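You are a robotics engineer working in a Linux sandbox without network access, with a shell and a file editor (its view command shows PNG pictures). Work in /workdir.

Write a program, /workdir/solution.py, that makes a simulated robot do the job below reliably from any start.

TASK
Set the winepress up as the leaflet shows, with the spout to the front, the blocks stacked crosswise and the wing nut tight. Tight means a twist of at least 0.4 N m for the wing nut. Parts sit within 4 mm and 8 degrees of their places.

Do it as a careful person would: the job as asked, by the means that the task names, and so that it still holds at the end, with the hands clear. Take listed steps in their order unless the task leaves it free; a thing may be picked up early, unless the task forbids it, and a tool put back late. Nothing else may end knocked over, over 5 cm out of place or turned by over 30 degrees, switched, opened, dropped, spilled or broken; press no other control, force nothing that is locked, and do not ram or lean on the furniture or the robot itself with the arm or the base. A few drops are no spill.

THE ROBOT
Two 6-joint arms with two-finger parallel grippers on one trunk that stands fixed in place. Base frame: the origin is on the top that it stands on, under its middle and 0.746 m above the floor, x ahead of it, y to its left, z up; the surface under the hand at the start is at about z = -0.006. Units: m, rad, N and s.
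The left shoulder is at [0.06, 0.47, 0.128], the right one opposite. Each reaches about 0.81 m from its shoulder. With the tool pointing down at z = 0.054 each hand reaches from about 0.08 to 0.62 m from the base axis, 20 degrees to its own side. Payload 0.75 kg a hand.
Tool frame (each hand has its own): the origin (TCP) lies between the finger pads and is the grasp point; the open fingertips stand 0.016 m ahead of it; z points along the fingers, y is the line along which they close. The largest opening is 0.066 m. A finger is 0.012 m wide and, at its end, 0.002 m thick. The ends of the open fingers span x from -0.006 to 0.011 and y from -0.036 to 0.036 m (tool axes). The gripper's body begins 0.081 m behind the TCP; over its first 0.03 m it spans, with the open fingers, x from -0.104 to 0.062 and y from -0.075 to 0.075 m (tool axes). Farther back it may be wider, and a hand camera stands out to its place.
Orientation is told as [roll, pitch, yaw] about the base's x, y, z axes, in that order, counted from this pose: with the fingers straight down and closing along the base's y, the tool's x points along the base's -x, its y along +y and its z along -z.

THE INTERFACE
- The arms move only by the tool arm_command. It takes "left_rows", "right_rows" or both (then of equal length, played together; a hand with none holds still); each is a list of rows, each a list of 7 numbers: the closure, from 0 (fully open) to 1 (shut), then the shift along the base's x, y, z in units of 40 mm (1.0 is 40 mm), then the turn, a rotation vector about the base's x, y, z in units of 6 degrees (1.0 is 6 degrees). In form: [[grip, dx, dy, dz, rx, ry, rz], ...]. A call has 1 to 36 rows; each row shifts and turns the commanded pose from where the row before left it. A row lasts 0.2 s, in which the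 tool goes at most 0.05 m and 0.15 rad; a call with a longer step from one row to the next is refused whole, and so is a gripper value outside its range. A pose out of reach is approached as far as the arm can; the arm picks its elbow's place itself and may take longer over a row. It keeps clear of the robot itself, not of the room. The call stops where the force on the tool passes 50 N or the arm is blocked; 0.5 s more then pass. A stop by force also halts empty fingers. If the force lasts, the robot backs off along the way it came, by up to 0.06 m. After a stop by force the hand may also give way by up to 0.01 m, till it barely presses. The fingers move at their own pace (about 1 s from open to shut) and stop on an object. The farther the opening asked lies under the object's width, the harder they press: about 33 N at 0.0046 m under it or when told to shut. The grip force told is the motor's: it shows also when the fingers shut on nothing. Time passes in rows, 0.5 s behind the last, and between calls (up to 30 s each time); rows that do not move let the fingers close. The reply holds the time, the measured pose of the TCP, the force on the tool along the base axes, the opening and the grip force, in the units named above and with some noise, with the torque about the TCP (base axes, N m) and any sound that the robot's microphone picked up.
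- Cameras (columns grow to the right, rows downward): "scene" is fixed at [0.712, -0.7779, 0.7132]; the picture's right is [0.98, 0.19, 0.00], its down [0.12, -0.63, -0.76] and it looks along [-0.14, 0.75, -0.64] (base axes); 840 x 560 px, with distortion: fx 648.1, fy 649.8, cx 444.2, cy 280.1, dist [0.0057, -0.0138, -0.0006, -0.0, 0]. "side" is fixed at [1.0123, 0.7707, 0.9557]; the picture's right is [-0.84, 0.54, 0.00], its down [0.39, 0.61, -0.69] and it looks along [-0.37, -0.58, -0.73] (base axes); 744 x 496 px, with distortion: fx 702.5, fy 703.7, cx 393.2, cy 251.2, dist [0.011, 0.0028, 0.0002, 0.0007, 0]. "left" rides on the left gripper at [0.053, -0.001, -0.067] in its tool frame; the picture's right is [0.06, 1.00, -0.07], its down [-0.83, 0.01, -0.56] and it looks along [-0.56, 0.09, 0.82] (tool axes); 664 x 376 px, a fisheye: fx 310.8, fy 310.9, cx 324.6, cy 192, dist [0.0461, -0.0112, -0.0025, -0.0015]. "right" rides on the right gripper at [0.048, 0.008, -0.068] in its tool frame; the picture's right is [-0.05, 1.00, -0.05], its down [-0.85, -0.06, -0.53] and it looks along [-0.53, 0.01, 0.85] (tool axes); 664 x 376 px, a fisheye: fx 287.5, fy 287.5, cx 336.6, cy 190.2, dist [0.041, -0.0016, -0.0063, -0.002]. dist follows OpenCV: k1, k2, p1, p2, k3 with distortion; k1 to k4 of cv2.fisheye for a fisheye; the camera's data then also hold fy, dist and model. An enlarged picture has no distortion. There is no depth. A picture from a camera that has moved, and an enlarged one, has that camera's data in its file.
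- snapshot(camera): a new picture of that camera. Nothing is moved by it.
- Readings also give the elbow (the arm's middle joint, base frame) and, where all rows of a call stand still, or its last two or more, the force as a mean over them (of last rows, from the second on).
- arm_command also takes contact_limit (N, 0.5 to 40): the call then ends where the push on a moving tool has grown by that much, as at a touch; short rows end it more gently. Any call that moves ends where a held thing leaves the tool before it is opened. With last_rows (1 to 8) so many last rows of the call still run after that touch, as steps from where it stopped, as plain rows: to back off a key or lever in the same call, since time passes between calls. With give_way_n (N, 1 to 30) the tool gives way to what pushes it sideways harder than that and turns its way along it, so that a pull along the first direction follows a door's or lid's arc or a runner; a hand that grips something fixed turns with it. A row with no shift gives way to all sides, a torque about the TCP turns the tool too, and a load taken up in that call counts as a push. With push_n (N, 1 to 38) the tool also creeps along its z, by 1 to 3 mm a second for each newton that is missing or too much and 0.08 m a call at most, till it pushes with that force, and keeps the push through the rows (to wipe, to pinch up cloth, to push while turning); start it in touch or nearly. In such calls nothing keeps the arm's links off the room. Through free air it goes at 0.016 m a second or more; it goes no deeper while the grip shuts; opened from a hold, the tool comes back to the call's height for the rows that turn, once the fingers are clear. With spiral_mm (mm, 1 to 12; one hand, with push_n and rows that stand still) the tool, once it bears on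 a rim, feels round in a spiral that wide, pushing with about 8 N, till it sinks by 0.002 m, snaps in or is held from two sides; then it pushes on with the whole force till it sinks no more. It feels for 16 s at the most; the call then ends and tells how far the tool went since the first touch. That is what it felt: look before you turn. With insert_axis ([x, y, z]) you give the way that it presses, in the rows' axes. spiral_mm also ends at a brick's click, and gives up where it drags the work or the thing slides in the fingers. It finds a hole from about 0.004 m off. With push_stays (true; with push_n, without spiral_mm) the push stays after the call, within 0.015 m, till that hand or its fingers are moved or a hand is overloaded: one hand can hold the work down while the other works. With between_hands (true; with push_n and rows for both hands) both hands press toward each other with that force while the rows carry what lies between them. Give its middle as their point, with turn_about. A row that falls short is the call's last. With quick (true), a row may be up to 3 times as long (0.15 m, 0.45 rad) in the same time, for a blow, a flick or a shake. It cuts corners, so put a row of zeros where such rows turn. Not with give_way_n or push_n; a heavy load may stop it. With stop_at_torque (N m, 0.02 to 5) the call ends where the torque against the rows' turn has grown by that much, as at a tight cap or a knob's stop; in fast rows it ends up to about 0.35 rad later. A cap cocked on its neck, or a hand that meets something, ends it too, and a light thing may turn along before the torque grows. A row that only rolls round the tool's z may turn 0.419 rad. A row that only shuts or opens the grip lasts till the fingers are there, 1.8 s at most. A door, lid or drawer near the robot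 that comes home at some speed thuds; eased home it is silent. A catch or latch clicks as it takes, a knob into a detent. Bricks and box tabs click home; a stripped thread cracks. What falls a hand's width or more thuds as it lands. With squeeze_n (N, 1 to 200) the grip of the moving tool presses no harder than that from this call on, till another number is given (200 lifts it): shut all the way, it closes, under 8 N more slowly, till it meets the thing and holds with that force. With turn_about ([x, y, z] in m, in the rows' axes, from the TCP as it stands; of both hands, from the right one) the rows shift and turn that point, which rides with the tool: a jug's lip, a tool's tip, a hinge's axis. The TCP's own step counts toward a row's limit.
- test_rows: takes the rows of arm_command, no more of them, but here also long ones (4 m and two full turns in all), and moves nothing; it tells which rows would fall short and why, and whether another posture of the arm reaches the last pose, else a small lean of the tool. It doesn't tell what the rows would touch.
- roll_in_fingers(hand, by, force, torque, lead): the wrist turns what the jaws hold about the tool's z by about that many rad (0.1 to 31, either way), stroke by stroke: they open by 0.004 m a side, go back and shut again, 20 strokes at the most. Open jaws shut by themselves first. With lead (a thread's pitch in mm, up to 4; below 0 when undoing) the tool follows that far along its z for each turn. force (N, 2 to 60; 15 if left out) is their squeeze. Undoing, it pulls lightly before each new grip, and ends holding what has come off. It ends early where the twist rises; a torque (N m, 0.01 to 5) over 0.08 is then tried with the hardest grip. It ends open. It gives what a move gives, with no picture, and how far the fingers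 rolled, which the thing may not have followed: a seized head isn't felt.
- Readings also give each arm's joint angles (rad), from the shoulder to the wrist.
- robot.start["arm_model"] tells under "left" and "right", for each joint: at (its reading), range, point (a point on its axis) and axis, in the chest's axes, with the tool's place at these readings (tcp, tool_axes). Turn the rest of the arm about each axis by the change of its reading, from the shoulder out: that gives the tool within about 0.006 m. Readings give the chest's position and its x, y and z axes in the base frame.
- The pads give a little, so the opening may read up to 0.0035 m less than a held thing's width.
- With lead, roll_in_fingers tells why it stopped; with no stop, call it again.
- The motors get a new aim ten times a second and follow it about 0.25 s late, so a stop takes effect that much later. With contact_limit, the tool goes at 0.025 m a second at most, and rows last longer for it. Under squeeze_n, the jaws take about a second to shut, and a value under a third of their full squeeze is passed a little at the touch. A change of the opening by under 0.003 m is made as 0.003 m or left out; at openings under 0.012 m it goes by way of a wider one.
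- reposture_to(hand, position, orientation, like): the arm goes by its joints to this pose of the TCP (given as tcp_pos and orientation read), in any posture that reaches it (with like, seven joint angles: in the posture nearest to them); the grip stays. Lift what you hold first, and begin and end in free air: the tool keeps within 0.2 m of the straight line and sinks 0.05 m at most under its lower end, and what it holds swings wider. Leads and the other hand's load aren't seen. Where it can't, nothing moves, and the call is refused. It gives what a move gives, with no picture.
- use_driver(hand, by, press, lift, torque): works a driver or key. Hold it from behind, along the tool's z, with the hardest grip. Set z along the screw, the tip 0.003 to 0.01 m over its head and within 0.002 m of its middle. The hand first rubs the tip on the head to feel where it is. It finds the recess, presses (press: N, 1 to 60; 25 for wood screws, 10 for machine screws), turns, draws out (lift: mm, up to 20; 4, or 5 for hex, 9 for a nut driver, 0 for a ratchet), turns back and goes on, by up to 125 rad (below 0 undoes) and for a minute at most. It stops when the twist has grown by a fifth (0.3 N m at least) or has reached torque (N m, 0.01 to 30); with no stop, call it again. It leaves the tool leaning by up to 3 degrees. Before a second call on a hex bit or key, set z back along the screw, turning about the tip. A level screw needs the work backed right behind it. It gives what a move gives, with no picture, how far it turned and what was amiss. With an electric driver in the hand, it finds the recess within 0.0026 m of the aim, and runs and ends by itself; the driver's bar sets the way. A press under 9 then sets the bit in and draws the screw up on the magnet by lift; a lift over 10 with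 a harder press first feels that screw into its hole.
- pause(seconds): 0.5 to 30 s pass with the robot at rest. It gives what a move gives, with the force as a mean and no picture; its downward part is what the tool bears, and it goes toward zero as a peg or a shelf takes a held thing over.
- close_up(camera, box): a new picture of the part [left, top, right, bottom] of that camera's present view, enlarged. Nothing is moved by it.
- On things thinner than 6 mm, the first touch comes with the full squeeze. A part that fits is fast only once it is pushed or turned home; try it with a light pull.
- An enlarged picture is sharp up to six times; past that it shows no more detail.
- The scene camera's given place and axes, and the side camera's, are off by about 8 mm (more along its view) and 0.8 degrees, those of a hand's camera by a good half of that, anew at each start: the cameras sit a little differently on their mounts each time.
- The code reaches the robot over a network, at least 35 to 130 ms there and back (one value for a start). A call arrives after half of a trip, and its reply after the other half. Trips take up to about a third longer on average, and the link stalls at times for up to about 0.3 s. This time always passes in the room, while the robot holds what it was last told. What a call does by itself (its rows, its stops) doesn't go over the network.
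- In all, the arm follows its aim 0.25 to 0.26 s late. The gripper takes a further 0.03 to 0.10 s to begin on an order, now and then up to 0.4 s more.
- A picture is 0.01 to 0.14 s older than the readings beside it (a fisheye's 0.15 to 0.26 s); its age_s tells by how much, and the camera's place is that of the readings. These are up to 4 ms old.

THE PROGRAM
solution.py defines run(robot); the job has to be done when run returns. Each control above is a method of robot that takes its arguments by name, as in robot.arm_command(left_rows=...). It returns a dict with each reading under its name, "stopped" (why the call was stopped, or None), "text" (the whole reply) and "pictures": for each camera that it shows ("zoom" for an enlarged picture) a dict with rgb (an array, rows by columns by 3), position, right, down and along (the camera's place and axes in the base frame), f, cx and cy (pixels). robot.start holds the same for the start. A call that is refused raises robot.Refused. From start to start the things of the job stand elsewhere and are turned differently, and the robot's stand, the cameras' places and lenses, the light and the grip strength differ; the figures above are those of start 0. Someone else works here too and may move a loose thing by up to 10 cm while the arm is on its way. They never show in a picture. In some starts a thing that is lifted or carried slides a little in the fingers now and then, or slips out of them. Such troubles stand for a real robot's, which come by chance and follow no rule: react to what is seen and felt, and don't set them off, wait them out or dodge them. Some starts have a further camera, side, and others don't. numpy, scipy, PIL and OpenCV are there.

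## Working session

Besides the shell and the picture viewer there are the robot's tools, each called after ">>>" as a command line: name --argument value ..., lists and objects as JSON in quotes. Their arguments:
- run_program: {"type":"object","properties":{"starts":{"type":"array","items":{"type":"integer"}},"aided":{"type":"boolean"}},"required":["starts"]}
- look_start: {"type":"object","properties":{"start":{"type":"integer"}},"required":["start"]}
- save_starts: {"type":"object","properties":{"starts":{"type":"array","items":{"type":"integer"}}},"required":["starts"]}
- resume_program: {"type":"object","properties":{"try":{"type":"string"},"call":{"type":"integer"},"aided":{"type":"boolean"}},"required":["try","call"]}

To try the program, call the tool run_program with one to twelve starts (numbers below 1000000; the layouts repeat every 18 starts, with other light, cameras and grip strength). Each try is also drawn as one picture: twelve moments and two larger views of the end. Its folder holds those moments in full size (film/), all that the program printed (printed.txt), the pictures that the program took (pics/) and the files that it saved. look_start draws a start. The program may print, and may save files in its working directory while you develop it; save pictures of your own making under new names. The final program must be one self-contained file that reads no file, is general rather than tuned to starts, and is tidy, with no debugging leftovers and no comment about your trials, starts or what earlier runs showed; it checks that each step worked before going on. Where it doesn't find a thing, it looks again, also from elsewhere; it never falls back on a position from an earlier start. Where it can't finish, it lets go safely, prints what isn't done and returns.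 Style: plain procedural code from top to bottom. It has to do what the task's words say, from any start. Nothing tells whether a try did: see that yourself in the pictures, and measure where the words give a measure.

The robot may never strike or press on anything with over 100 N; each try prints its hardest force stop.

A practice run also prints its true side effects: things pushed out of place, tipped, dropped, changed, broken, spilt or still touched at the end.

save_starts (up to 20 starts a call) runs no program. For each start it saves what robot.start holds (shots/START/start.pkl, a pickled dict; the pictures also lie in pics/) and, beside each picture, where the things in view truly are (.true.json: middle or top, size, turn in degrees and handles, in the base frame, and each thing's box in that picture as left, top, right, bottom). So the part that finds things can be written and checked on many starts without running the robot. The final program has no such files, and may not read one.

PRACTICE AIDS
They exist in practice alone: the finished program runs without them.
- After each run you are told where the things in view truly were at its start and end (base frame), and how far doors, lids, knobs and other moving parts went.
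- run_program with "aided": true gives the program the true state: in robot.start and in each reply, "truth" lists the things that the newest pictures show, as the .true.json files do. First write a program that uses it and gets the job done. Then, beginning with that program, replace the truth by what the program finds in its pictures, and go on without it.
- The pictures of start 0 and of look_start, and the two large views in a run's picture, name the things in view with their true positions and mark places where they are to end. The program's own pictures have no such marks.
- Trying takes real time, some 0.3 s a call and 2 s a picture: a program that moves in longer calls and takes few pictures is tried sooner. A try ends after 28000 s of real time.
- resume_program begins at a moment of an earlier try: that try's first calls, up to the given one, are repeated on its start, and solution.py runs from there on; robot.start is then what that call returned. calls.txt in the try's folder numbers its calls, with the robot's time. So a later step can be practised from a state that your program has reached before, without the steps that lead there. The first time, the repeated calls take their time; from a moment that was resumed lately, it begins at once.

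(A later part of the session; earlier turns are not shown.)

>>> run_program --starts '[61,63,66,67,69,70]' --aided true

```text
start 61: the program ran to its end; ended at 1363 s after 839 calls; force stops 0; side effects: none; picture: runs/038_start61/film.png
truly, at the start (base frame, m): winepress stand middle [0.521, -0.056, 0.111], turned 172.0 degrees; juice pan middle [0.422, -0.236, 0.021], turned -108.0 degrees; pulp basket middle [0.405, 0.268, 0.044], turned -127.0 degrees; half moon board middle [0.606, -0.469, 0.017], turned 100.0 degrees; half moon board middle [0.429, -0.428, 0.022], turned -117.0 degrees; press block middle [0.566, 0.096, 0.017], turned -22.0 degrees; press block middle [0.589, 0.153, 0.017], turned 157.0 degrees; press block middle [0.577, 0.215, 0.017], turned -21.0 degrees; press block middle [0.594, 0.281, 0.017], turned 2.0 degrees; pressure plate middle [0.419, 0.398, 0.013], turned 98.0 degrees; wing nut middle [0.602, -0.252, 0.024], turned -169.0 degrees; winepress leaflet middle [0.206, -0.126, 0.129], turned 89.0 degrees; winepress work board middle [0.503, -0.041, 0.002], turned 87.0 degrees
truly, at the end (base frame, m): winepress stand middle [0.435, 0.019, 0.111], turned -175.0 degrees; juice pan middle [0.432, 0.05, 0.054], turned -175.0 degrees; pulp basket middle [0.434, 0.037, 0.08], turned -175.0 degrees; half moon board middle [0.409, 0.034, 0.114], turned -175.0 degrees; half moon board middle [0.457, 0.038, 0.114], turned 5.0 degrees; press block middle [0.436, 0.016, 0.138], turned -175.0 degrees; press block middle [0.43, 0.058, 0.138], turned -175.0 degrees; press block middle [0.411, 0.036, 0.157], turned -85.0 degrees; press block middle [0.455, 0.039, 0.157], turned -84.0 degrees; pressure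 plate middle [0.433, 0.038, 0.178], turned 131.0 degrees; wing nut middle [0.433, 0.037, 0.206], turned 50.0 degrees; winepress leaflet middle [0.206, -0.126, 0.129], turned 89.0 degrees; winepress work board middle [0.503, -0.04, 0.002], turned 87.0 degrees
The winepress is set up and its wing nut is tight.

start 63: the program ran to its end; ended at 1541 s after 926 calls; force stops 0; side effects: none; picture: runs/038_start63/film.png
truly, at the start (base frame, m): winepress stand middle [0.451, -0.058, 0.112], turned 105.0 degrees; juice pan middle [0.463, -0.235, 0.022], turned -136.0 degrees; pulp basket middle [0.403, 0.158, 0.045], turned -93.0 degrees; half moon board middle [0.427, -0.408, 0.023], turned 55.0 degrees; half moon board middle [0.591, -0.281, 0.023], turned -162.0 degrees; press block middle [0.522, 0.101, 0.018], turned -38.0 degrees; press block middle [0.525, 0.174, 0.018], turned 8.0 degrees; press block middle [0.556, 0.221, 0.018], turned 158.0 degrees; press block middle [0.535, 0.292, 0.018], turned 142.0 degrees; pressure plate middle [0.319, 0.32, 0.019], turned 168.0 degrees; wing nut middle [0.596, -0.109, 0.025], turned -110.0 degrees; winepress leaflet middle [0.206, -0.112, 0.129], turned 90.0 degrees; winepress work board middle [0.49, -0.044, 0.002], turned 95.0 degrees
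truly, at the end (base frame, m): winepress stand middle [0.4, -0.026, 0.112], turned 96.0 degrees; juice pan middle [0.431, -0.024, 0.055], turned 96.0 degrees; pulp basket middle [0.419, -0.025, 0.081], turned -84.0 degrees; half moon board middle [0.423, -0.048, 0.115], turned -84.0 degrees; half moon board middle [0.418, -0.001, 0.115], turned 95.0 degrees; press block middle [0.398, -0.027, 0.139], turned -85.0 degrees; press block middle [0.44, -0.024, 0.139], turned -85.0 degrees; press block middle [0.418, -0.002, 0.158], turned 5.0 degrees; press block middle [0.422, -0.046, 0.158], turned 5.0 degrees; pressure plate middle [0.418, -0.025, 0.179], turned 57.0 degrees; wing nut middle [0.419, -0.025, 0.207], turned -104.0 degrees; winepress leaflet middle [0.206, -0.112, 0.129], turned 90.0 degrees; winepress work board middle [0.49, -0.043, 0.002], turned 95.0 degrees
Mishap: the right arm stopped: stopped in row 6 (right hand): the held thing left the tool; the commanded pose is now the measured one.
Mishap: the pan is not where it was.
The winepress is set up and its wing nut is tight.

start 66: the program ran to its end; ended at 1538 s after 970 calls; force stops 0; side effects: none; picture: runs/038_start66/film.png
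truly, at the start (base frame, m): winepress stand middle [0.554, -0.023, 0.11], turned -107.0 degrees; juice pan middle [0.403, -0.363, 0.02], turned 12.0 degrees; pulp basket middle [0.451, 0.172, 0.043], turned -88.0 degrees; half moon board middle [0.631, -0.229, 0.021], turned 155.0 degrees; half moon board middle [0.58, -0.422, 0.017], turned -29.0 degrees; press block middle [0.615, 0.153, 0.017], turned 11.0 degrees; press block middle [0.565, 0.229, 0.017], turned 5.0 degrees; press block middle [0.576, 0.267, 0.017], turned 4.0 degrees; press block middle [0.571, 0.322, 0.017], turned 147.0 degrees; pressure plate middle [0.445, 0.368, 0.018], turned 158.0 degrees; wing nut middle [0.641, -0.127, 0.023], turned 120.0 degrees; winepress leaflet middle [0.2, -0.045, 0.128], turned 89.0 degrees; yellow t-shirt middle [0.382, 0.719, 0.027], its own corners (two of the hem, then the upper outer ends) [[0.46, 0.73, -0.003], [0.389, 0.716, -0.003], [0.325, 0.813, -0.004], [0.442, 0.646, -0.004]], the middle of its top edge [0.297, 0.735, 0.0], 21% lying open; winepress work board middle [0.526, -0.003, 0.001], turned 94.0 degrees
truly, at the end (base frame, m): winepress stand middle [0.489, -0.021, 0.11], turned -105.0 degrees; juice pan middle [0.459, -0.014, 0.053], turned -104.0 degrees; pulp basket middle [0.471, -0.017, 0.079], turned -105.0 degrees; half moon board middle [0.465, -0.039, 0.112], turned -105.0 degrees; half moon board middle [0.477, 0.005, 0.112], turned 75.0 degrees; press block middle [0.452, -0.012, 0.136], turned -105.0 degrees; press block middle [0.491, -0.021, 0.136], turned -106.0 degrees; press block middle [0.477, 0.003, 0.155], turned -16.0 degrees; press block middle [0.466, -0.036, 0.155], turned 164.0 degrees; pressure plate middle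 [0.471, -0.017, 0.175], turned 52.0 degrees; wing nut middle [0.471, -0.017, 0.202], turned -146.0 degrees; winepress leaflet middle [0.2, -0.045, 0.128], turned 89.0 degrees; winepress work board middle [0.526, -0.002, 0.001], turned 94.0 degrees
The winepress is set up and its wing nut is tight.

start 67: the program ran to its end; ended at 1467 s after 872 calls; force stops 0; side effects: none; picture: runs/038_start67/film.png
truly, at the start (base frame, m): winepress stand middle [0.554, 0.061, 0.115], turned -18.0 degrees; juice pan middle [0.456, -0.177, 0.025], turned -79.0 degrees; pulp basket middle [0.476, 0.231, 0.048], turned 43.0 degrees; half moon board middle [0.442, -0.322, 0.026], turned -58.0 degrees; half moon board middle [0.541, -0.36, 0.026], turned 6.0 degrees; press block middle [0.625, 0.187, 0.021], turned 25.0 degrees; press block middle [0.597, 0.217, 0.021], turned 20.0 degrees; press block middle [0.611, 0.292, 0.021], turned -158.0 degrees; press block middle [0.612, 0.354, 0.021], turned -13.0 degrees; pressure plate middle [0.486, 0.407, 0.023], turned -45.0 degrees; wing nut middle [0.623, -0.176, 0.028], turned -1.0 degrees; yellow t-shirt middle [0.49, 0.779, 0.032], its own corners (two of the hem, then the upper outer ends) [[0.57, 0.778, 0.001], [0.497, 0.774, 0.001], [0.448, 0.88, 0.001], [0.54, 0.698, 0.001]], the middle of its top edge [0.409, 0.807, 0.005], 21% lying open
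truly, at the end (base frame, m): winepress stand middle [0.484, 0.08, 0.115], turned -21.0 degrees; juice pan middle [0.473, 0.051, 0.058], turned -21.0 degrees; pulp basket middle [0.477, 0.063, 0.084], turned -22.0 degrees; half moon board middle [0.499, 0.056, 0.117], turned -22.0 degrees; half moon board middle [0.456, 0.072, 0.117], turned 158.0 degrees; press block middle [0.486, 0.082, 0.141], turned -25.0 degrees; press block middle [0.47, 0.044, 0.141], turned -22.0 degrees; press block middle [0.458, 0.071, 0.16], turned 66.0 degrees; press block middle [0.496, 0.055, 0.16], turned -114.0 degrees; pressure plate middle [0.477, 0.063, 0.181], turned -172.0 degrees; wing nut middle [0.477, 0.063, 0.208], turned -107.0 degrees; winepress leaflet middle [0.228, 0.121, 0.132], turned 82.0 degrees; winepress work board middle [0.528, 0.033, 0.006], turned 85.0 degrees
Mishap: the left arm stopped: stopped in row 6 (left hand): the held thing left the tool; the commanded pose is now the measured one.
Mishap: the basket is not where it was.
The winepress is set up and its wing nut is tight.

start 69: the program ran to its end; ended at 1390 s after 838 calls; force stops 0; side effects: none; picture: runs/038_start69/film.png
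truly, at the start (base frame, m): winepress stand middle [0.477, 0.055, 0.114], turned 94.0 degrees; juice pan middle [0.499, -0.132, 0.023], turned 87.0 degrees; pulp basket middle [0.401, 0.252, 0.046], turned -171.0 degrees; half moon board middle [0.462, -0.336, 0.024], turned 77.0 degrees; half moon board middle [0.614, -0.3, 0.024], turned 90.0 degrees; press block middle [0.546, 0.208, 0.019], turned 8.0 degrees; press block middle [0.53, 0.264, 0.019], turned -151.0 degrees; press block middle [0.532, 0.326, 0.019], turned 16.0 degrees; press block middle [0.544, 0.389, 0.019], turned -170.0 degrees; pressure plate middle [0.307, 0.436, 0.018], turned 66.0 degrees; wing nut middle [0.654, -0.037, 0.026], turned -81.0 degrees; winepress leaflet middle [0.193, 0.063, 0.131], turned 93.0 degrees; winepress work board middle [0.515, 0.05, 0.004], turned 98.0 degrees
truly, at the end (base frame, m): winepress stand middle [0.467, 0.076, 0.114], turned 85.0 degrees; juice pan middle [0.498, 0.073, 0.056], turned 85.0 degrees; pulp basket middle [0.486, 0.075, 0.083], turned 85.0 degrees; half moon board middle [0.488, 0.098, 0.117], turned 84.0 degrees; half moon board middle [0.483, 0.05, 0.117], turned -96.0 degrees; press block middle [0.463, 0.077, 0.141], turned 82.0 degrees; press block middle [0.506, 0.071, 0.141], turned 83.0 degrees; press block middle [0.488, 0.094, 0.16], turned -8.0 degrees; press block middle [0.482, 0.052, 0.16], turned 172.0 degrees; pressure plate middle [0.485, 0.073, 0.181], turned -105.0 degrees; wing nut middle [0.485, 0.074, 0.209], turned -53.0 degrees; winepress leaflet middle [0.193, 0.063, 0.131], turned 93.0 degrees; winepress work board middle [0.515, 0.05, 0.004], turned 98.0 degrees
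The winepress is set up and its wing nut is tight.

start 70: the program ran to its end; ended at 2030 s after 1208 calls; force stops 0; side effects: none; picture: runs/038_start70/film.png
truly, at the start (base frame, m): winepress stand middle [0.448, -0.093, 0.111], turned 80.0 degrees; juice pan middle [0.459, -0.341, 0.022], turned 91.0 degrees; pulp basket middle [0.416, 0.119, 0.044], turned 40.0 degrees; half moon board middle [0.387, -0.491, 0.023], turned 132.0 degrees; half moon board middle [0.628, -0.445, 0.023], turned -160.0 degrees; press block middle [0.584, 0.051, 0.018], turned -9.0 degrees; press block middle [0.559, 0.113, 0.018], turned 16.0 degrees; press block middle [0.555, 0.177, 0.018], turned -170.0 degrees; press block middle [0.567, 0.229, 0.018], turned -156.0 degrees; pressure plate middle [0.379, 0.25, 0.02], turned -69.0 degrees; wing nut middle [0.575, -0.313, 0.025], turned 78.0 degrees; winepress leaflet middle [0.202, -0.098, 0.13], turned 94.0 degrees; winepress work board middle [0.496, -0.11, 0.003], turned 89.0 degrees
truly, at the end (base frame, m): winepress stand middle [0.411, -0.039, 0.111], turned 75.0 degrees; juice pan middle [0.439, -0.048, 0.054], turned 75.0 degrees; pulp basket middle [0.427, -0.044, 0.081], turned 73.0 degrees; half moon board middle [0.434, -0.021, 0.114], turned 73.0 degrees; half moon board middle [0.422, -0.067, 0.113], turned -105.0 degrees; press block middle [0.422, -0.064, 0.156], turned 164.0 degrees; press block middle [0.406, -0.039, 0.137], turned -106.0 degrees; press block middle [0.433, -0.023, 0.156], turned 164.0 degrees; press block middle [0.449, -0.05, 0.137], turned 74.0 degrees; pressure plate middle [0.427, -0.044, 0.177], turned 174.0 degrees; wing nut middle [0.428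, -0.044, 0.204], turned -4.0 degrees; winepress leaflet middle [0.202, -0.098, 0.13], turned 94.0 degrees; winepress work board middle [0.496, -0.11, 0.003], turned 89.0 degrees
Mishap: the moon does not go down to its place.
Mishap: the moon does not go down to its place.
The winepress is set up and its wing nut is tight.
```

```bash
cd /workdir && export OMP_NUM_THREADS=1 OPENBLAS_NUM_THREADS=1; cp -r src tmp/src_bak6; python3 dev/judge.py 038; for s in 61 63 66 67 69 70; do echo == $s; W=170 ./lg 038_start$s 0 2000 'SLID|PRINT|JUMP|MISPL|SITS False'; W=150 ./lg 038_start$s 0 2000 'WIND' | tail -2; done
```

```text
038_start61 OK  pa 0.5 ba 0.8 mo 1.6 mo 1.6 lo 0.8 lo 1.7 up 1.2 up 0.6 pl 0.7 nu 0.6 gap 0.4 2600s
038_start63 OK  pa 1.3 ba 1.1 mo 2.2 mo 2.1 lo 1.1 lo 2.2 up 2.0 up 1.6 pl 1.0 nu 1.1 gap 0.4 2918s
038_start66 OK  pa 1.1 ba 1.0 mo 0.7 mo 1.5 lo 1.1 lo 1.6 up 0.9 up 1.2 pl 1.4 nu 0.8 gap -0.2 3073s
038_start67 OK  pa 0.2 ba 0.6 mo 1.9 mo 1.2 lo 1.4/4 lo 1.3 up 1.6/3 up 1.3/3 pl 0.9 nu 0.4 gap -0.5 2730s
038_start69 OK  pa 0.4 ba 0.8 mo 0.5 mo 0.8 lo 1.4/3 lo 1.8/2 up 1.9/3 up 2.0/3 pl 1.6 nu 0.7 gap 0.2 2690s
038_start70 OK  pa 2.0 ba 1.7/2 mo 0.8/2 mo 1.1 lo 2.5 lo 1.0 up 1.3 up 1.3 pl 1.7 nu 0.7 gap -0.2 3609s
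== 61
c79 SLID [-80.0 70.0 0.] went [-90.0 74.0 -0.0 -0.0 -0.0 1.] reach [0.573, 0.629] [([0.435, 0.018], -175.0, 0)]
c839 MISPLACED [] pa(0,-0 y0) ba(-1,1 y0) mo(0,2 y180) mo(1,1 y0) bl(2,-21 y0) bl(-1,22 y0) bl(-22,0 y91) bl(22,-1 y90) pl(0,-1 y-54) nu(0,0 y-135)
c839 PRINT The winepress is set up and its wing nut is tight.
c803 WIND left -4 0 -2 -0 -7 -3 -2 3 -0 8 16 56 0 gap -0.5 yaw -106 [(0.206, 74.0, 0)] [([0.435, 0.018], -175.0, 0)] pa(0,-1 y0) ba(-1,-0 y0) mo(-1,1 
c833 WIND left 32 42 58 80 74 89 1 gap -0.5 yaw -130 [(0.206, 50.0, 0)] [([0.435, 0.019], -175.0, 0)] pa(0,-0 y0) ba(-1,1 y0) mo(0,2 y180) mo(1,1 y0) 
== 63
c31 JUMP stand [0.1 -0.3 0.1 -0.0 -0.0 -7.8]
c37 SLID [-30.0 30.0 0.] went [-40.0 24.0 0.0 0.0 0.0 -3.] reach [0.618, 0.574] [([0.411, -0.034], 102.0, 0)]
c55 PRINT Mishap: the right arm stopped: stopped in row 6 (right hand): the held thing left the tool; the commanded pose is now the measured one.
c64 PRINT Mishap: the pan is not where it was.
c92 JUMP pan [0.0 -0.1 0.3 1.5 0.1 -1.9]
c140 JUMP basket [4.9 -11.5 16.6 3.6 -7.9 -10.8]
c183 JUMP m 2 [-4.4 -4.8 -4.0 7.0 -1.9 -5.6]
c368 JUMP b 3 [1.8 1.1 -0.0 -1.0 2.4 -1.3]
c906 JUMP stand [-8.9 4.7 -0.0 -0.1 0.0 -6.2]
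c926 MISPLACED [] pa(-1,0 y0) ba(-1,-0 y180) mo(-1,-2 y180) mo(-1,-2 y-1) bl(-2,-21 y179) bl(-1,21 y179) bl(-22,-1 y-91) bl(22,-2 y-91) pl(-1,1 y-39) nu(-1,-0 y160)
c926 PRINT The winepress is set up and its wing nut is tight.
c877 WIND right 11 20 0 gap -0.5 yaw 125 [(0.207, -55.0, 0)] [([0.41, -0.033], 102.0, 0)] pa(1,0 y0) ba(-1,0 y-180) mo(-0,-2 y-180) mo(-0,-1 y0) bl(-1
c920 WIND right 17 26 31 40 42 38 54 26 60 72 96 1 gap -0.6 yaw 77 [(0.207, -104.0, 0)] [([0.4, -0.026], 96.0, 0)] pa(-1,0 y0) ba(-1,-0 y180) mo(-1,-2
== 66
c24 JUMP stand [-0.1 0.1 0.0 -0.0 -0.0 0.1]
c36 JUMP stand [0.2 0.0 -0.1 0.0 -0.0 0.3]
c45 SLID [-70.0 0.0 0.] went [-62.0 -1.0 -2.0 0.0 -0.0 2.] reach [0.637, 0.608] [([0.489, -0.023], -104.0, 0)]
c108 JUMP basket [1.1 -2.1 -1.3 3.8 0.6 4.3]
c970 MISPLACED [] pa(1,-0 y1) ba(1,-0 y-0) mo(0,-0 y-0) mo(1,-0 y180) bl(1,-20 y-0) bl(-1,20 y-1) bl(-20,0 y89) bl(20,-0 y-91) pl(1,-0 y157) nu(1,-0 y-41)
c970 PRINT The winepress is set up and its wing nut is tight.
c925 WIND right 1 18 27 0 gap -0.5 yaw 74 [(0.202, -106.0, 0)] [([0.489, -0.022], -105.0, 0)] pa(1,1 y1) ba(1,-0 y1) mo(-0,0 y1) mo(1,0 y-179) bl(1,-2
c964 WIND right -3 19 20 31 40 47 56 61 68 83 1 gap -0.6 yaw 34 [(0.202, -146.0, 0)] [([0.489, -0.021], -105.0, 0)] pa(1,-0 y1) ba(1,-0 y-0) mo(0,-0 y
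== 67
c42 SLID [-70.0 20.0 0.] went [-74.0 19.0 1.0 -0.0 0.0 -2.] reach [0.584, 0.675] [([0.481, 0.079], -19.0, 0)]
c82 JUMP pan [0.2 -0.6 1.1 1.0 -0.8 -0.3]
c126 PRINT Mishap: the left arm stopped: stopped in row 6 (left hand): the held thing left the tool; the commanded pose is now the measured one.
c133 MISPLACED [] pa(1,1 y-1)
c138 PRINT Mishap: the basket is not where it was.
c152 MISPLACED [] pa(1,1 y-1)
c214 JUMP m 1 [-3.3 -0.0 0.2 -1.6 -2.8 3.6]
c249 JUMP m 2 [2.2 0.3 0.4 -1.9 1.7 3.4]
c291 JUMP b 3 [0.0 -1.3 -0.0 3.8 0.0 -1.7]
c357 JUMP b 2 [1.3 0.8 1.1 -0.8 2.4 -0.8]
c872 MISPLACED [] pa(0,-0 y0) ba(-0,0 y-1) mo(-1,2 y-1) mo(0,1 y179) bl(-0,-20 y-1) bl(1,21 y-4) bl(-21,1 y87) bl(20,-1 y-93) pl(-0,0 y-151) nu(-0,0 y-86)
c872 PRINT The winepress is set up and its wing nut is tight.
c828 WIND left -6 2 1 -3 -1 -3 -1 -2 10 29 0 gap -0.6 yaw -69 [(0.209, -69.0, 0)] [([0.482, 0.079], -20.0, 0)] pa(1,0 y-0) ba(-1,0 y-0) mo(0,0 y180) m
c866 WIND left 1 27 38 52 57 71 64 70 82 1 gap -0.7 yaw -107 [(0.208, -107.0, 0)] [([0.484, 0.08], -21.0, 0)] pa(0,-0 y0) ba(-0,0 y-1) mo(-1,2 y-1) mo
== 69
c40 SLID [-20.0 10.0 0.] went [-21.0 12.0 1.0 0.0 -0.0 0.] reach [0.576, 0.679] [([0.456, 0.067], 94.0, 0)]
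c65 JUMP pan [0.2 0.7 1.1 -0.5 -0.1 0.7]
c838 MISPLACED [] pa(-0,0 y0) ba(1,-0 y0) mo(-1,-0 y179) mo(-0,0 y-1) bl(-2,-21 y-2) bl(1,23 y-3) bl(-23,2 y87) bl(20,-1 y-93) pl(-1,0 y170) nu(-0,1 y-138)
c838 PRINT The winepress is set up and its wing nut is tight.
c797 WIND left -7 1 1 5 19 22 0 gap -0.5 yaw 164 [(0.209, -16.0, 0)] [([0.457, 0.067], 93.0, 0)] pa(-1,0 y0) ba(1,1 y1) mo(-1,-1 y0) mo(-0,1 y-180) bl
c832 WIND left -2 19 22 34 46 50 49 64 35 1 gap -0.5 yaw 126 [(0.209, -53.0, 0)] [([0.467, 0.076], 85.0, 0)] pa(-0,0 y0) ba(1,-0 y0) mo(-1,-0 y179) mo
== 70
c76 SLID [-20.0 50.0 0.] went [-37.0 52.0 0.0 -0.0 -0.0 -4.] reach [0.635, 0.562] [([0.411, -0.039], 75.0, 0)]
c294 JUMP b 3 [1.4 0.8 1.2 -0.2 2.9 -1.7]
c312 JUMP m 2 [0.8 1.3 0.5 1.1 0.2 -7.1]
c312 JUMP m 1 [-1.8 1.0 0.2 -0.2 0.9 -5.8]
c349 JUMP b 2 [0.5 -0.2 0.2 0.3 1.1 -0.0 ]
c477 PRINT Mishap: the m does not go down to its place.
c479 MISPLACED [] pa(-1,0 y-0) ba(-0,-0 y-4) mo(-1,-1 y-4) mo(1,1 y-179)
c530 PRINT Mishap: the m does not go down to its place.
c532 MISPLACED [] pa(-1,0 y-0) ba(-1,0 y-2) mo(-2,1 y-5) mo(1,0 y-179)
c595 JUMP m 1 [0.4 0.5 -0.2 -0.0 0.0 2.0 ]
c1208 MISPLACED [] pa(-1,1 y-0) ba(-1,2 y-2) mo(-1,0 y180) mo(-0,2 y-2) bl(-1,-21 y-1) bl(-1,23 y179) bl(-21,1 y89) bl(21,1 y89) pl(-1,2 y99) nu(-0,1 y-79)
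c1208 PRINT The winepress is set up and its wing nut is tight.
c1169 WIND right -3 4 -1 2 -2 -4 2 11 16 36 0 gap -0.6 yaw 28 [(0.204, 28.0, 0)] [([0.411, -0.039], 75.0, 0)] pa(-1,0 y-0) ba(-1,2 y-2) mo(-1,0 y180) 
c1202 WIND right -9 29 53 49 52 70 79 92 1 gap -0.6 yaw -4 [(0.204, -4.0, 0)] [([0.411, -0.039], 75.0, 0)] pa(-1,1 y-0) ba(-1,2 y-2) mo(-1,0 y180) mo(
```

```bash
cd /workdir && export OMP_NUM_THREADS=1 OPENBLAS_NUM_THREADS=1; cat > tmp/t32.py <<'E'
exec(open('/workdir/dev/off.py').read())
np.set_printoptions(precision=1)
for run in sys.argv[1:]:
    W=[l for l in open(f'/workdir/runs/{run}/log.txt') if 'WIND' in l]; c0,c1=[int(l.split()[0][1:]) for l in W[-2:]]; h=W[-1].split()[3]
    R={c:r for c,kw,r,_ in rows(run)}; first=None; print(run,h)
    for D in drives(run):
        c=D['c']
        if c0<c<c1-4 and os.path.exists(f'/workdir/runs/{run}/p{c+2:04d}.pkl') and 'settle' not in D['by']:
            restore(run,c+2); T=true_poses(state['truth'])[0]; S=T['stand'][0]
            if first is None: first=S,place('nut')[:3,3],heading(inverse(S)@T['nut'][0]); B=about(Z,-bearing(h,first[1]))[:3,:3]; print(' tilt %.0f wing-bearing %.0f'%(np.arccos(-tool(h)[2,2])/DEG,wrapped(heading(place('nut'))-bearing(h,first[1]),np.pi)/DEG))
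            tq=(D['tau']-torque_bounds(h,D['q'])[1])[5]
            print(' ',c,'tq %.2f'%tq,'rel %.0f'%(wrapped(first[2]-heading(inverse(S)@T['nut'][0]))/DEG),'stand',(B@(S[:3,3]-first[0][:3,3]))[:2]*1e3,'%.0f'%(wrapped(heading(S)-heading(first[0]))/DEG),T['stand'][1],'nutbel',(B@(place('nut')[:3,3]-first[1]))[:2]*1e3,'tool',B@(apply(tool(h),.002*X)-first[1])*1e3,'F',(B@R[c][h+'_ft_force']).round())
E
python3 tmp/t32.py 038_start69 038_start63 038_start67 038_start66 | sed 's/  */ /g'
```

```text
038_start69 left
 tilt 24 wing-bearing 28
 801 tq -0.02 rel 0 stand [0. 0.] 0 0 nutbel [0. 0.] tool [ 0.3 -1.3 28. ] F [ 1. -1. 4.]
 804 tq 0.19 rel 2 stand [0. 0.] 0 0 nutbel [-0.1 0. ] tool [ 0.1 -3.1 29.1] F [32. -5. 10.]
 807 tq 0.22 rel 8 stand [0. 0.] 0 0 nutbel [-0.1 0. ] tool [-0.3 -2.3 26.6] F [-12. -3. 4.]
 810 tq 0.34 rel 12 stand [0. 0.] 0 0 nutbel [0. 0.1] tool [-0.8 -2.8 28.3] F [-18. -2. -6.]
 813 tq 0.46 rel 17 stand [0. 0.] 0 0 nutbel [0.1 0.1] tool [-1. -2.6 28.4] F [30. -5. 10.]
 816 tq 0.50 rel 22 stand [0. 0.] 0 0 nutbel [0.1 0.1] tool [-1.2 -2.3 28.2] F [26. -5. 12.]
 819 tq 0.49 rel 25 stand [0.5 2.4] -2 0 nutbel [0.2 0.2] tool [-1. 0.9 28.8] F [-24. -3. -6.]
 822 tq 0.64 rel 28 stand [1. 4.7] -4 0 nutbel [0.7 2.9] tool [-0.2 2.8 28.6] F [-31. -5. -11.]
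 825 tq 0.35 rel 29 stand [ 2.7 11.5] -8 0 nutbel [1.3 5.4] tool [ 1.6 9.2 28.5] F [ 6. -2. 11.]
038_start63 right
 tilt 23 wing-bearing 74
 883 tq 0.17 rel 0 stand [0. 0.] 0 0 nutbel [0. 0.] tool [ 1.2 -0.7 27.5] F [-22. -0. -9.]
 886 tq 0.26 rel 5 stand [0. 0.] 0 0 nutbel [0.1 0.1] tool [ 2. -0.7 26. ] F [34. -5. 9.]
 889 tq 0.31 rel 10 stand [0. 0.] 0 0 nutbel [0. 0.2] tool [ 0.3 -0.9 25.8] F [34. -5. 11.]
 892 tq 0.40 rel 15 stand [-0.8 -0.6] 0 0 nutbel [-0.5 0.2] tool [-0.3 -2.1 24.9] F [-3. -3. 1.]
 895 tq 0.42 rel 19 stand [-1.4 0.1] 0 0 nutbel [-1.4 0.1] tool [-0.5 -2.4 25.1] F [31. -4. 10.]
 898 tq 0.38 rel 23 stand [0. 0.] 0 0 nutbel [-1.5 0.1] tool [-3.7 -5.5 23.3] F [25. -5. 9.]
 901 tq 0.54 rel 27 stand [0. 0.] 0 0 nutbel [-0.6 0.3] tool [-4.6 -5.7 22.2] F [-26. -7. -5.]
 904 tq 0.26 rel 28 stand [-1.6 9.9] -6 0 nutbel [-0.5 0.4] tool [-1.5 8.1 26.6] F [-26. -1. -9.]
 907 tq 0.60 rel 30 stand [-1.6 9.9] -6 0 nutbel [-2.3 10.1] tool [-0.6 8.9 28.3] F [28. -0. 8.]
 910 tq 0.72 rel 35 stand [-2.2 10.7] -6 0 nutbel [-2.4 10.2] tool [-0.3 9.7 29.6] F [33. -1. 9.]
 913 tq 0.96 rel 40 stand [-3. 10.1] -6 0 nutbel [-2.5 10.2] tool [-1.3 9.3 29.5] F [18. -2. 18.]
038_start67 left
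 tilt 25 wing-bearing -24
 835 tq 0.01 rel 0 stand [0. 0.] 0 0 nutbel [0. 0.] tool [-0.3 -0.7 23. ] F [-28. 2. -11.]
 838 tq 0.27 rel 3 stand [0. 0.] 0 0 nutbel [ 0.1 -0.1] tool [ 0.6 -0.6 23.1] F [29. -3. 8.]
 841 tq 0.38 rel 9 stand [0. 0.] 0 0 nutbel [ 0.1 -0. ] tool [ 0.2 -0.8 23.1] F [-16. -2. -21.]
 844 tq 0.52 rel 13 stand [-0.7 0.7] 0 0 nutbel [ 0. -0.1] tool [ 0.6 -0.5 22.8] F [27. -2. 9.]
 847 tq 0.57 rel 18 stand [-0.7 0.7] 0 0 nutbel [0.2 0.4] tool [ 0.4 -0.2 22.8] F [-28. -3. -13.]
 850 tq 0.71 rel 22 stand [-0.3 1.3] -1 0 nutbel [0.2 0.4] tool [ 0.6 1.2 23.1] F [-31. -2. -14.]
 853 tq 0.64 rel 28 stand [0.4 2. ] -1 0 nutbel [0.4 1.5] tool [ 0.6 0.8 23. ] F [-16. -3. -5.]
 856 tq 0.70 rel 33 stand [0.4 2. ] -1 0 nutbel [0.5 1.6] tool [ 0.5 1.1 23.6] F [31. -1. 10.]
 859 tq 0.82 rel 37 stand [0.4 2. ] -1 0 nutbel [0.5 1.6] tool [ 0.3 0.8 23.1] F [-27. -6. -9.]
038_start66 right
 tilt 36 wing-bearing 26
 930 tq -0.03 rel 0 stand [0. 0.] 0 0 nutbel [0. 0.] tool [ 0.6 -1.3 27.1] F [ 3. -2. -4.]
 933 tq 0.19 rel 1 stand [0. 0.] 0 0 nutbel [-0.1 0. ] tool [-0.1 -3.4 24. ] F [-25. -1. -7.]
 936 tq 0.20 rel 6 stand [0. 0.] 0 0 nutbel [-0.1 0.1] tool [-0.9 -3.5 24.2] F [-26. -2. -9.]
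 939 tq 0.31 rel 11 stand [0. 0.] 0 0 nutbel [-0. 0.1] tool [ 0.3 -2.8 24.4] F [28. -6. 7.]
 942 tq 0.40 rel 16 stand [0. 0.] 0 0 nutbel [0. 0.2] tool [ 0.3 -2.9 24.7] F [20. -5. 1.]
 945 tq 0.47 rel 21 stand [0. 0.] 0 0 nutbel [0. 0.3] tool [ 0.1 -2.9 25.2] F [-4. -4. 2.]
 948 tq 0.56 rel 25 stand [0. 0.] 0 0 nutbel [0.1 0.3] tool [ 0. -2.8 25. ] F [-14. -5. -1.]
 951 tq 0.61 rel 30 stand [0.7 0.7] 0 0 nutbel [0.2 0.4] tool [ 0.2 -2.9 25.5] F [26. -4. 7.]
 954 tq 0.68 rel 35 stand [0. 0.] 0 0 nutbel [0.7 0.6] tool [-0. -2.1 25.9] F [-32. -6. -10.]
 957 tq 0.83 rel 40 stand [0.7 0.7] 0 0 nutbel [0.4 0.6] tool [ 0.4 -2.5 27.4] F [-34. -7. -11.]
```

View /workdir/runs/038_start69/film.png

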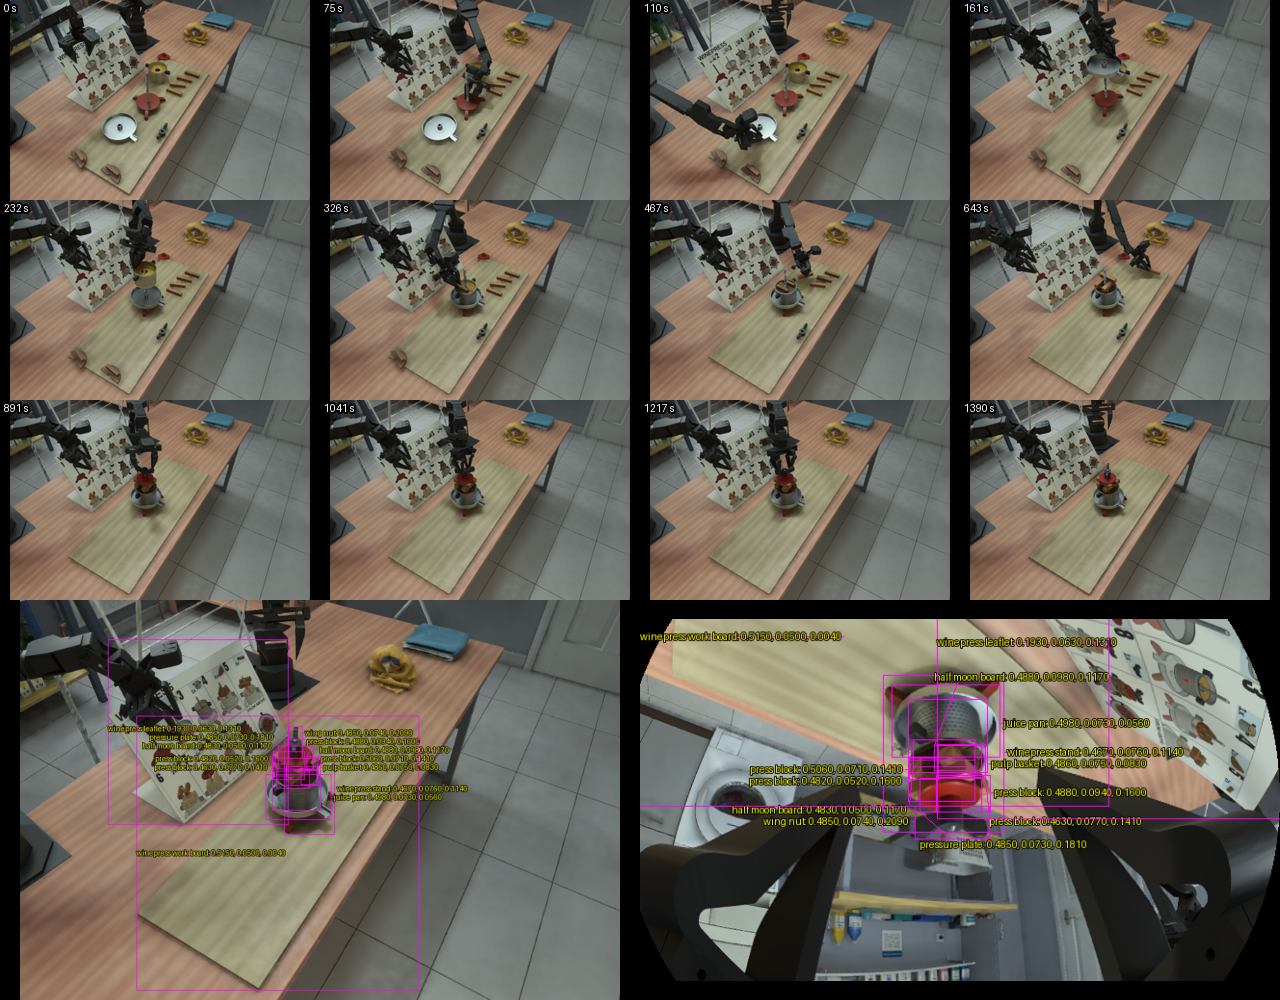

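```bash
cd /workdir && W=175 ./lg 038_start70 225 480 'PICK|PLAN|SITS|JUMP|sinks|put_|PRINT|STEP'
```

```text
c235 PLAN 3.7 right m 1 [328.8 -0.4 260.0 ]
c239 PLAN 2.1 left m 1 goal
c239 PICK m 1 left at [328.9 1.0 259.3] grip [23.9 21.0 23.0 ] tilt 45 wall 888
c251 PLAN 1.0 left m 1 goal
c254 put_on
c269 sinks True 10.0
c272 sinks True 2.0
c280 SITS True m 1 [0.2 -0.2 0.3 -0.4 0.0 0.2] | m 1 true [-0.8 -0.5 91.2] y-0 t0 err [0.8 0.4 -0.2] y0 t0
c280 SITS True m 2 [0.0 0.2 -0.0 0.0 0.0 0.3] | m 2 true [-0.5 -0.6 91.2] y180 t0 err [0.7 0.5 -0.2] y0 t0
c280 STEP lower
c280 PLAN 3.7 left b 3 goal
c280 PICK b 3 left at [560.0 111.1 7.6] grip [-21.0 0.0 11.] tilt 45 wall 998
c289 PLAN 0.5 left b 3 goal
c289 put_on
c294 JUMP b 3 [1.4 0.8 1.2 -0.2 2.9 -1.7]
c304 sinks True 2.0
c312 JUMP m 2 [0.8 1.3 0.5 1.1 0.2 -7.1]
c312 JUMP m 1 [-1.8 1.0 0.2 -0.2 0.9 -5.8]
c312 SITS True b 3 [1.4 -0.6 0.2 -0.4 -1.0 0.1] | b 3 true [-0.5 20.2 118.9] y180 t0 err [0.3 -0.4 0.7] y0 t1
c312 PLAN 2.9 left b 2 [350.0 -0.1 260.0 ]
c312 PICK b 2 left at [556.8 175.6 7.7] grip [-21.0 -0.0 11.] tilt 52 wall 1081
c324 PLAN 2.2 left b 2 [350.0 -0.1 260.0 ]
c329 PLAN 0.6 right b 2 goal
c329 PICK b 2 right at [352.7 -0.3 261.1] grip [21.0 0.0 11.] tilt 52 wall 1119
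c342 PLAN 0.2 right b 2 goal
c345 put_on
c349 JUMP b 2 [0.5 -0.2 0.2 0.3 1.1 -0.0 ]
c360 sinks True 2.0
c368 SITS True b 2 [-1.0 0.3 0.0 -0.4 -0.9 1.5] | b 2 true [-0.1 -20.1 118.9] y2 t0 err [0.1 0.2 0.7] y-1 t1
c368 SITS True b 3 [1.3 -0.4 0.1 -0.3 -0.9 -0.1] | b 3 true [-0.5 20.2 118.9] y180 t0 err [0.4 -0.4 0.7] y-0 t1
c368 PLAN 1.1 left b 3 goal
c371 PICK b 3 left at [410.7 -40.7 126.9] grip [-30.6 -0.0 11.0 ] tilt 52 wall 1214
c380 PLAN 0.4 left b 3 goal
c380 put_down
c391 PLAN 1.1 right b 2 goal
c394 PICK b 2 right at [449.1 -50.9 126.9] grip [21.0 -0.0 11.] tilt 61 wall 1297
c403 PLAN 1.3 right b 2 goal
c403 put_down
c413 PLAN 0.8 right m 2 goal
c413 PICK m 2 right at [431.0 -44.7 98.2] grip [23.9 -10.5 23.0 ] tilt 45 wall 1334
c425 PLAN 1.0 right m 2 goal
c425 put_on
c439 sinks True 10.0
c442 sinks False 2.0
c450 sinks True 10.0
c453 sinks False 2.0
c473 sinks True 10.0
c476 sinks False 2.0
c477 PRINT Mishap: the m does not go down to its place.
c479 STEP lower
c479 PLAN 4.0 right m 2 goal
c479 put_on
```

```bash
cd /workdir && export OMP_NUM_THREADS=1 OPENBLAS_NUM_THREADS=1; cat > dev/hist.py <<'E'
# hist.py RUN FROM TO: true poses (stand axes) of the parts near the spindle whenever they change
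exec(open('/workdir/dev/off.py').read())
run=sys.argv[1]; last={}
for f in sorted(glob.glob(f'/workdir/runs/{run}/p[0-9]*.pkl')):
    c=int(f[-8:-4])
    if not int(sys.argv[2])<=c<=int(sys.argv[3]): continue
    D=pickle.load(open(f,'rb')); t=D['truth'] or []
    if not any(x['name']=='winepress stand' for x in t): continue
    T=true_poses(t)[0]; S=inverse(T['stand'][0]); o=[]
    for k,(p,tl) in T.items():
        q=S@p if k!='stand' else p
        if k in('board','leaflet') or k!='stand' and norm(q[:2,3])>.05: continue
        L=last.setdefault(kind(k),[])
        if not any(norm(difference(q,a)*[1,1,1,.04,.04,.04])<.0022 for a in L[-4:]): L.append(q); o.append(f"{k[:2]}({q[0,3]*1e3:.0f},{q[1,3]*1e3:.0f},{q[2,3]*1e3:.0f} y{heading(q)/DEG:.0f} t{tl})")
    if o: print(c,*o,end=' ; ')
E
python3 dev/hist.py 038_start70 195 600
```

```text
195 st(429,-44,9 y75 t0) pa(-1,0,32 y-0 t0) ba(-1,0,37 y-0 t0) mo(-1,-1,94 y180 t1) ; 201 mo(-1,0,91 y180 t0) ; 256 mo(12,4,131 y-0 t2) ; 264 mo(-2,-1,122 y-0 t0) ; 268 mo(-1,0,102 y-0 t0) ; 271 mo(-1,0,95 y-0 t1) mo(-1,0,91 y180 t0) ; 278 mo(-1,-1,91 y-0 t0) ; 285 ba(-0,1,37 y-7 t0) mo(1,1,91 y-6 t0) mo(1,-1,91 y173 t0) ; 292 bl(-0,26,147 y179 t5) ; 299 bl(0,21,125 y180 t1) ; 303 bl(-1,22,121 y180 t0) ; 310 bl(-1,20,119 y180 t0) ; 347 bl(-2,-25,157 y1 t4) ; 355 bl(0,-21,129 y-0 t1) ; 359 bl(1,-21,124 y-0 t1) ; 366 bl(-0,-20,119 y2 t0) ; 367 bl(-1,20,119 y180 t0) ; 380 bl(-1,20,146 y179 t0) ; 403 bl(0,-22,144 y2 t0) ; 425 mo(1,-0,114 y172 t0) ; 427 mo(-12,-1,137 y180 t1) ; 432 mo(1,-0,118 y180 t1) ; 433 mo(1,2,91 y-7 t0) ; 438 mo(1,0,102 y-179 t1) ; 460 mo(-1,-1,91 y-5 t0) mo(-2,0,116 y180 t0) ; 466 mo(1,0,118 y-179 t1) ; 472 mo(-1,0,101 y180 t1) ; 478 ba(-0,-0,37 y-4 t0) ; 481 mo(-11,1,140 y-179 t1) ; 482 mo(-1,-1,91 y-4 t0) ; 531 mo(-2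,1,91 y-5 t0) mo(1,0,118 y-179 t0) ; 560 mo(-12,-1,138 y180 t4) ; 572 mo(0,0,102 y-179 t1) ; 578 mo(-0,2,91 y-2 t0) ; 587 mo(-1,1,94 y-179 t1) ; 593 mo(-1,-1,91 y180 t0) ; 
```

```bash
cd /workdir && export OMP_NUM_THREADS=1 OPENBLAS_NUM_THREADS=1; W=150 ./lg 038_start70 280 290; python3 tmp/t26.py 038_start70 282 left 281 283 284 286 287 288 2>&1 | tail -8; python3 dev/show.py raw cols=2 w=640 038_start70 282 285
```

```text
c280 look left stand:72 pan:72 basket:66 m1:63 m2:64 b1:78 b2:83 b3:73 b4:80 nut:58 | m 1 true [-0.8 -0.5 91.2] y-0 t0 err [0.7 0.3 -0.4] y0 t1
c280 look right stand:75 pan:73 basket:70 m1:71 m2:75 b2:85 b3:69 b4:79 plate:80 | m 1 true [-0.8 -0.5 91.2] y-0 t0 err [0.8 0.3 -0.3] y0 t0
c280 look scene stand:73 pan:73 basket:69 m1:67 m2:67 b1:80 nut:73 | m 1 true [-0.8 -0.5 91.2] y-0 t0 err [0.8 0.4 -0.2] y0 t0
c280 SITS True m 1 [0.2 -0.2 0.3 -0.4 0.0 0.2] | m 1 true [-0.8 -0.5 91.2] y-0 t0 err [0.8 0.4 -0.2] y0 t0
c280 SITS True m 2 [0.0 0.2 -0.0 0.0 0.0 0.3] | m 2 true [-0.5 -0.6 91.2] y180 t0 err [0.7 0.5 -0.2] y0 t0
c280 STEP lower
c280 PLAN 3.7 left b 3 goal
c280 PICK b 3 left at [560.0 111.1 7.6] grip [-21.0 0.0 11.] tilt 45 wall 998
c282 travel left [-1.9 1.9 -4.5 1.0 0.0 0.0 ]
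c283 look left b2:85 b3:80 b4:76 | b 3 true [184.9 -84.4 -0.1] y-59 t0 err [0.3 -0.9 0.2] y0 t0
c284 glide left [-0.3 -1.1 -0.7 -0.4 -0.1 0.3]
c285 look left b2:79 b3:80 b4:78 | b 3 true [184.9 -84.4 -0.1] y-59 t0 err [0.5 -1.0 0.2] y0 t0
c286 glide left [-1.0 0.6 0.0 0.3 0.1 0.2]
c287 shut left 0.0179
c288 glide left [0.7 -1.1 1.9 -0.1 -0.0 -0.1]
c288 mass 0.019
c289 look left b3:80 b2:82 b4:81 | b 3 true [184.2 -85.6 26.9] y-59 t0 err [0.2 -0.6 0.1] y0 t0
c289 PLAN 0.5 left b 3 goal
c289 put_on
Traceback (most recent call last):
  File "/workdir/tmp/t26.py", line 3, in <module>
    restore(run,p); R={c:(kw,r) for c,kw,r,_ in rows(run)}
    ~~~~~~~^^^^^^^
  File "<string>", line 14, in restore
FileNotFoundError: [Errno 2] No such file or directory: '/workdir/runs/038_start70/p0282.pkl'Traceback (most recent call last):
  File "/workdir/dev/show.py", line 9, in <module>
    v=restore(r,int(a)); k=max(1,w/v['rgb'].shape[1])
  File "<string>", line 14, in restore
FileNotFoundError: [Errno 2] No such file or directory: '/workdir/runs/038_start70/p0282.pkl'
```

View /workdir/tmp/a.png

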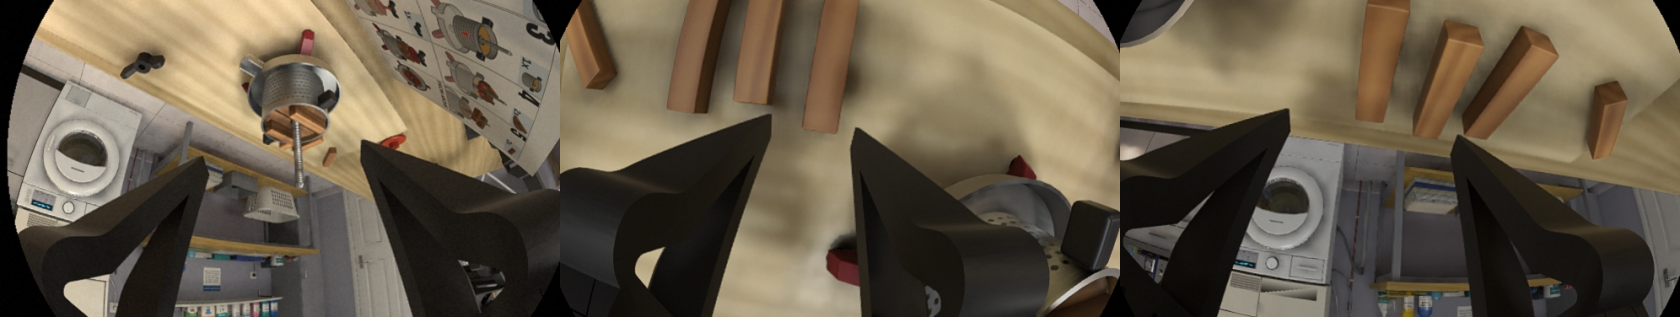

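```bash
cd /workdir && export OMP_NUM_THREADS=1 OPENBLAS_NUM_THREADS=1; python3 tmp/t26.py 038_start70 283 left 282 284 286 287 288 2>&1 | tail -8; cat > tmp/t33.py <<'E'
exec(open('/workdir/dev/off.py').read())
run,p,c=sys.argv[1],int(sys.argv[2]),int(sys.argv[3]); np.set_printoptions(precision=0)
restore(run,p); D=[d for d in drives(run) if d['c']==c][0]; h=D['h']; R={k:r for k,kw,r,_ in rows(run)}
for q in D['path']:
    C,r=body(h,q,R[c][h+'_finger_gap']); o=[]; tp=TIP_POINTS+Y*R[c][h+'_finger_gap']/2; C=np.vstack([C,apply(tool(h,q),np.vstack([tp,tp*[1,-1,1]]))]); r=np.r_[r,np.zeros(2*len(tp))]
    for k in known(THINGS[1:]):
        if carrier(k): continue
        P=apply(place(k),skin(k)); d,i=cKDTree(P).query(C); j=(d-r).argmin()
        if (d-r).min()<.02: o.append(f"{k} {(d-r).min()*1e3:.0f} at {apply(inverse(tool(h,q)),P[i[j]])*1e3}")
    print(tool(h,q)[:3,3]*1e3,*o)
E
python3 tmp/t33.py 038_start70 280 282 | sed 's/\. */ /g'; python3 -c "
import pickle
for c in (280,283,285):
    print(c,[(t['name'][:6],t['yaw']) for t in pickle.load(open(f'/workdir/runs/038_start70/p{c:04d}.pkl','rb'))['truth']])"
```

```text
282 [-10.6  13.4   1.3] [-0.2  0.  -0.2] basket -3 at tool [ 27.7 -64.4 -78.6] moon 1 9 at tool [ 36.2 -80.6 -78.7]
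284 [-8.4  9.4  3. ] [0.2 0.  0.2] pan 22 at tool [ 48.3 -67.1 -66.1] basket 5 at tool [  29.1  -56.2 -106.4] moon 1 15 at tool [  33.5  -86.4 -107.9]
286 [-10.3   9.    3.9] [0.1 0.2 0.2] pan 3 at tool [ 32.7 -76.5 -82.8] basket 15 at tool [  23.2  -57.  -121.4] block 3 19 at tool [ 12.5 -10.7  -9.6]
287 [-8.2  8.7  3.7] [0.  0.1 0. ] pan 3 at tool [ 33.3 -76.3 -82.7] basket 16 at tool [  23.8  -57.1 -121.5] block 3 16 at tool [ 13.3  -9.1 -10.7]
288 [-2.3  1.1 -9.6] [-0.2 -0.1 -0.2] basket 12 at tool [  34.7  -55.9 -111. ] moon 1 21 at tool [  38.7  -87.2 -112.4]
[398 7 182 ]
[414 22 184 ]
[429 37 187 ]
[443 52 189 ]
[457 59 168 ]
[470 66 146 ]
[483 75 125 ]
[494 84 104 ] basket 12 at [ 36 -52 -48 ] moon 1 19 at [ 42 -86 -73 ]
[505 95 84 ] basket 3 at [ 31 -61 -73 ] moon 1 14 at [ 41 -79 -75 ]
280 [('winepr', 75.0), ('juice ', 75.0), ('pulp b', 75.0), ('half m', 75.0), ('half m', -105.0), ('press ', -120.0), ('press ', 16.0), ('press ', -170.0), ('press ', -156.0), ('pressu', -69.0), ('wing n', 78.0), ('winepr', 94.0), ('winepr', 89.0)]
283 [('winepr', 75.0), ('juice ', 75.0), ('pulp b', 75.0), ('half m', 75.0), ('half m', -105.0), ('press ', -120.0), ('press ', 16.0), ('press ', -170.0), ('press ', -156.0), ('pressu', -69.0), ('wing n', 78.0), ('winepr', 89.0), ('winepr', 94.0)]
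285 [('winepr', 75.0), ('juice ', 75.0), ('pulp b', 68.0), ('half m', 69.0), ('half m', -112.0), ('press ', -120.0), ('press ', 16.0), ('press ', -170.0), ('press ', -156.0), ('pressu', -69.0), ('wing n', 78.0), ('winepr', 89.0), ('winepr', 94.0)]
```

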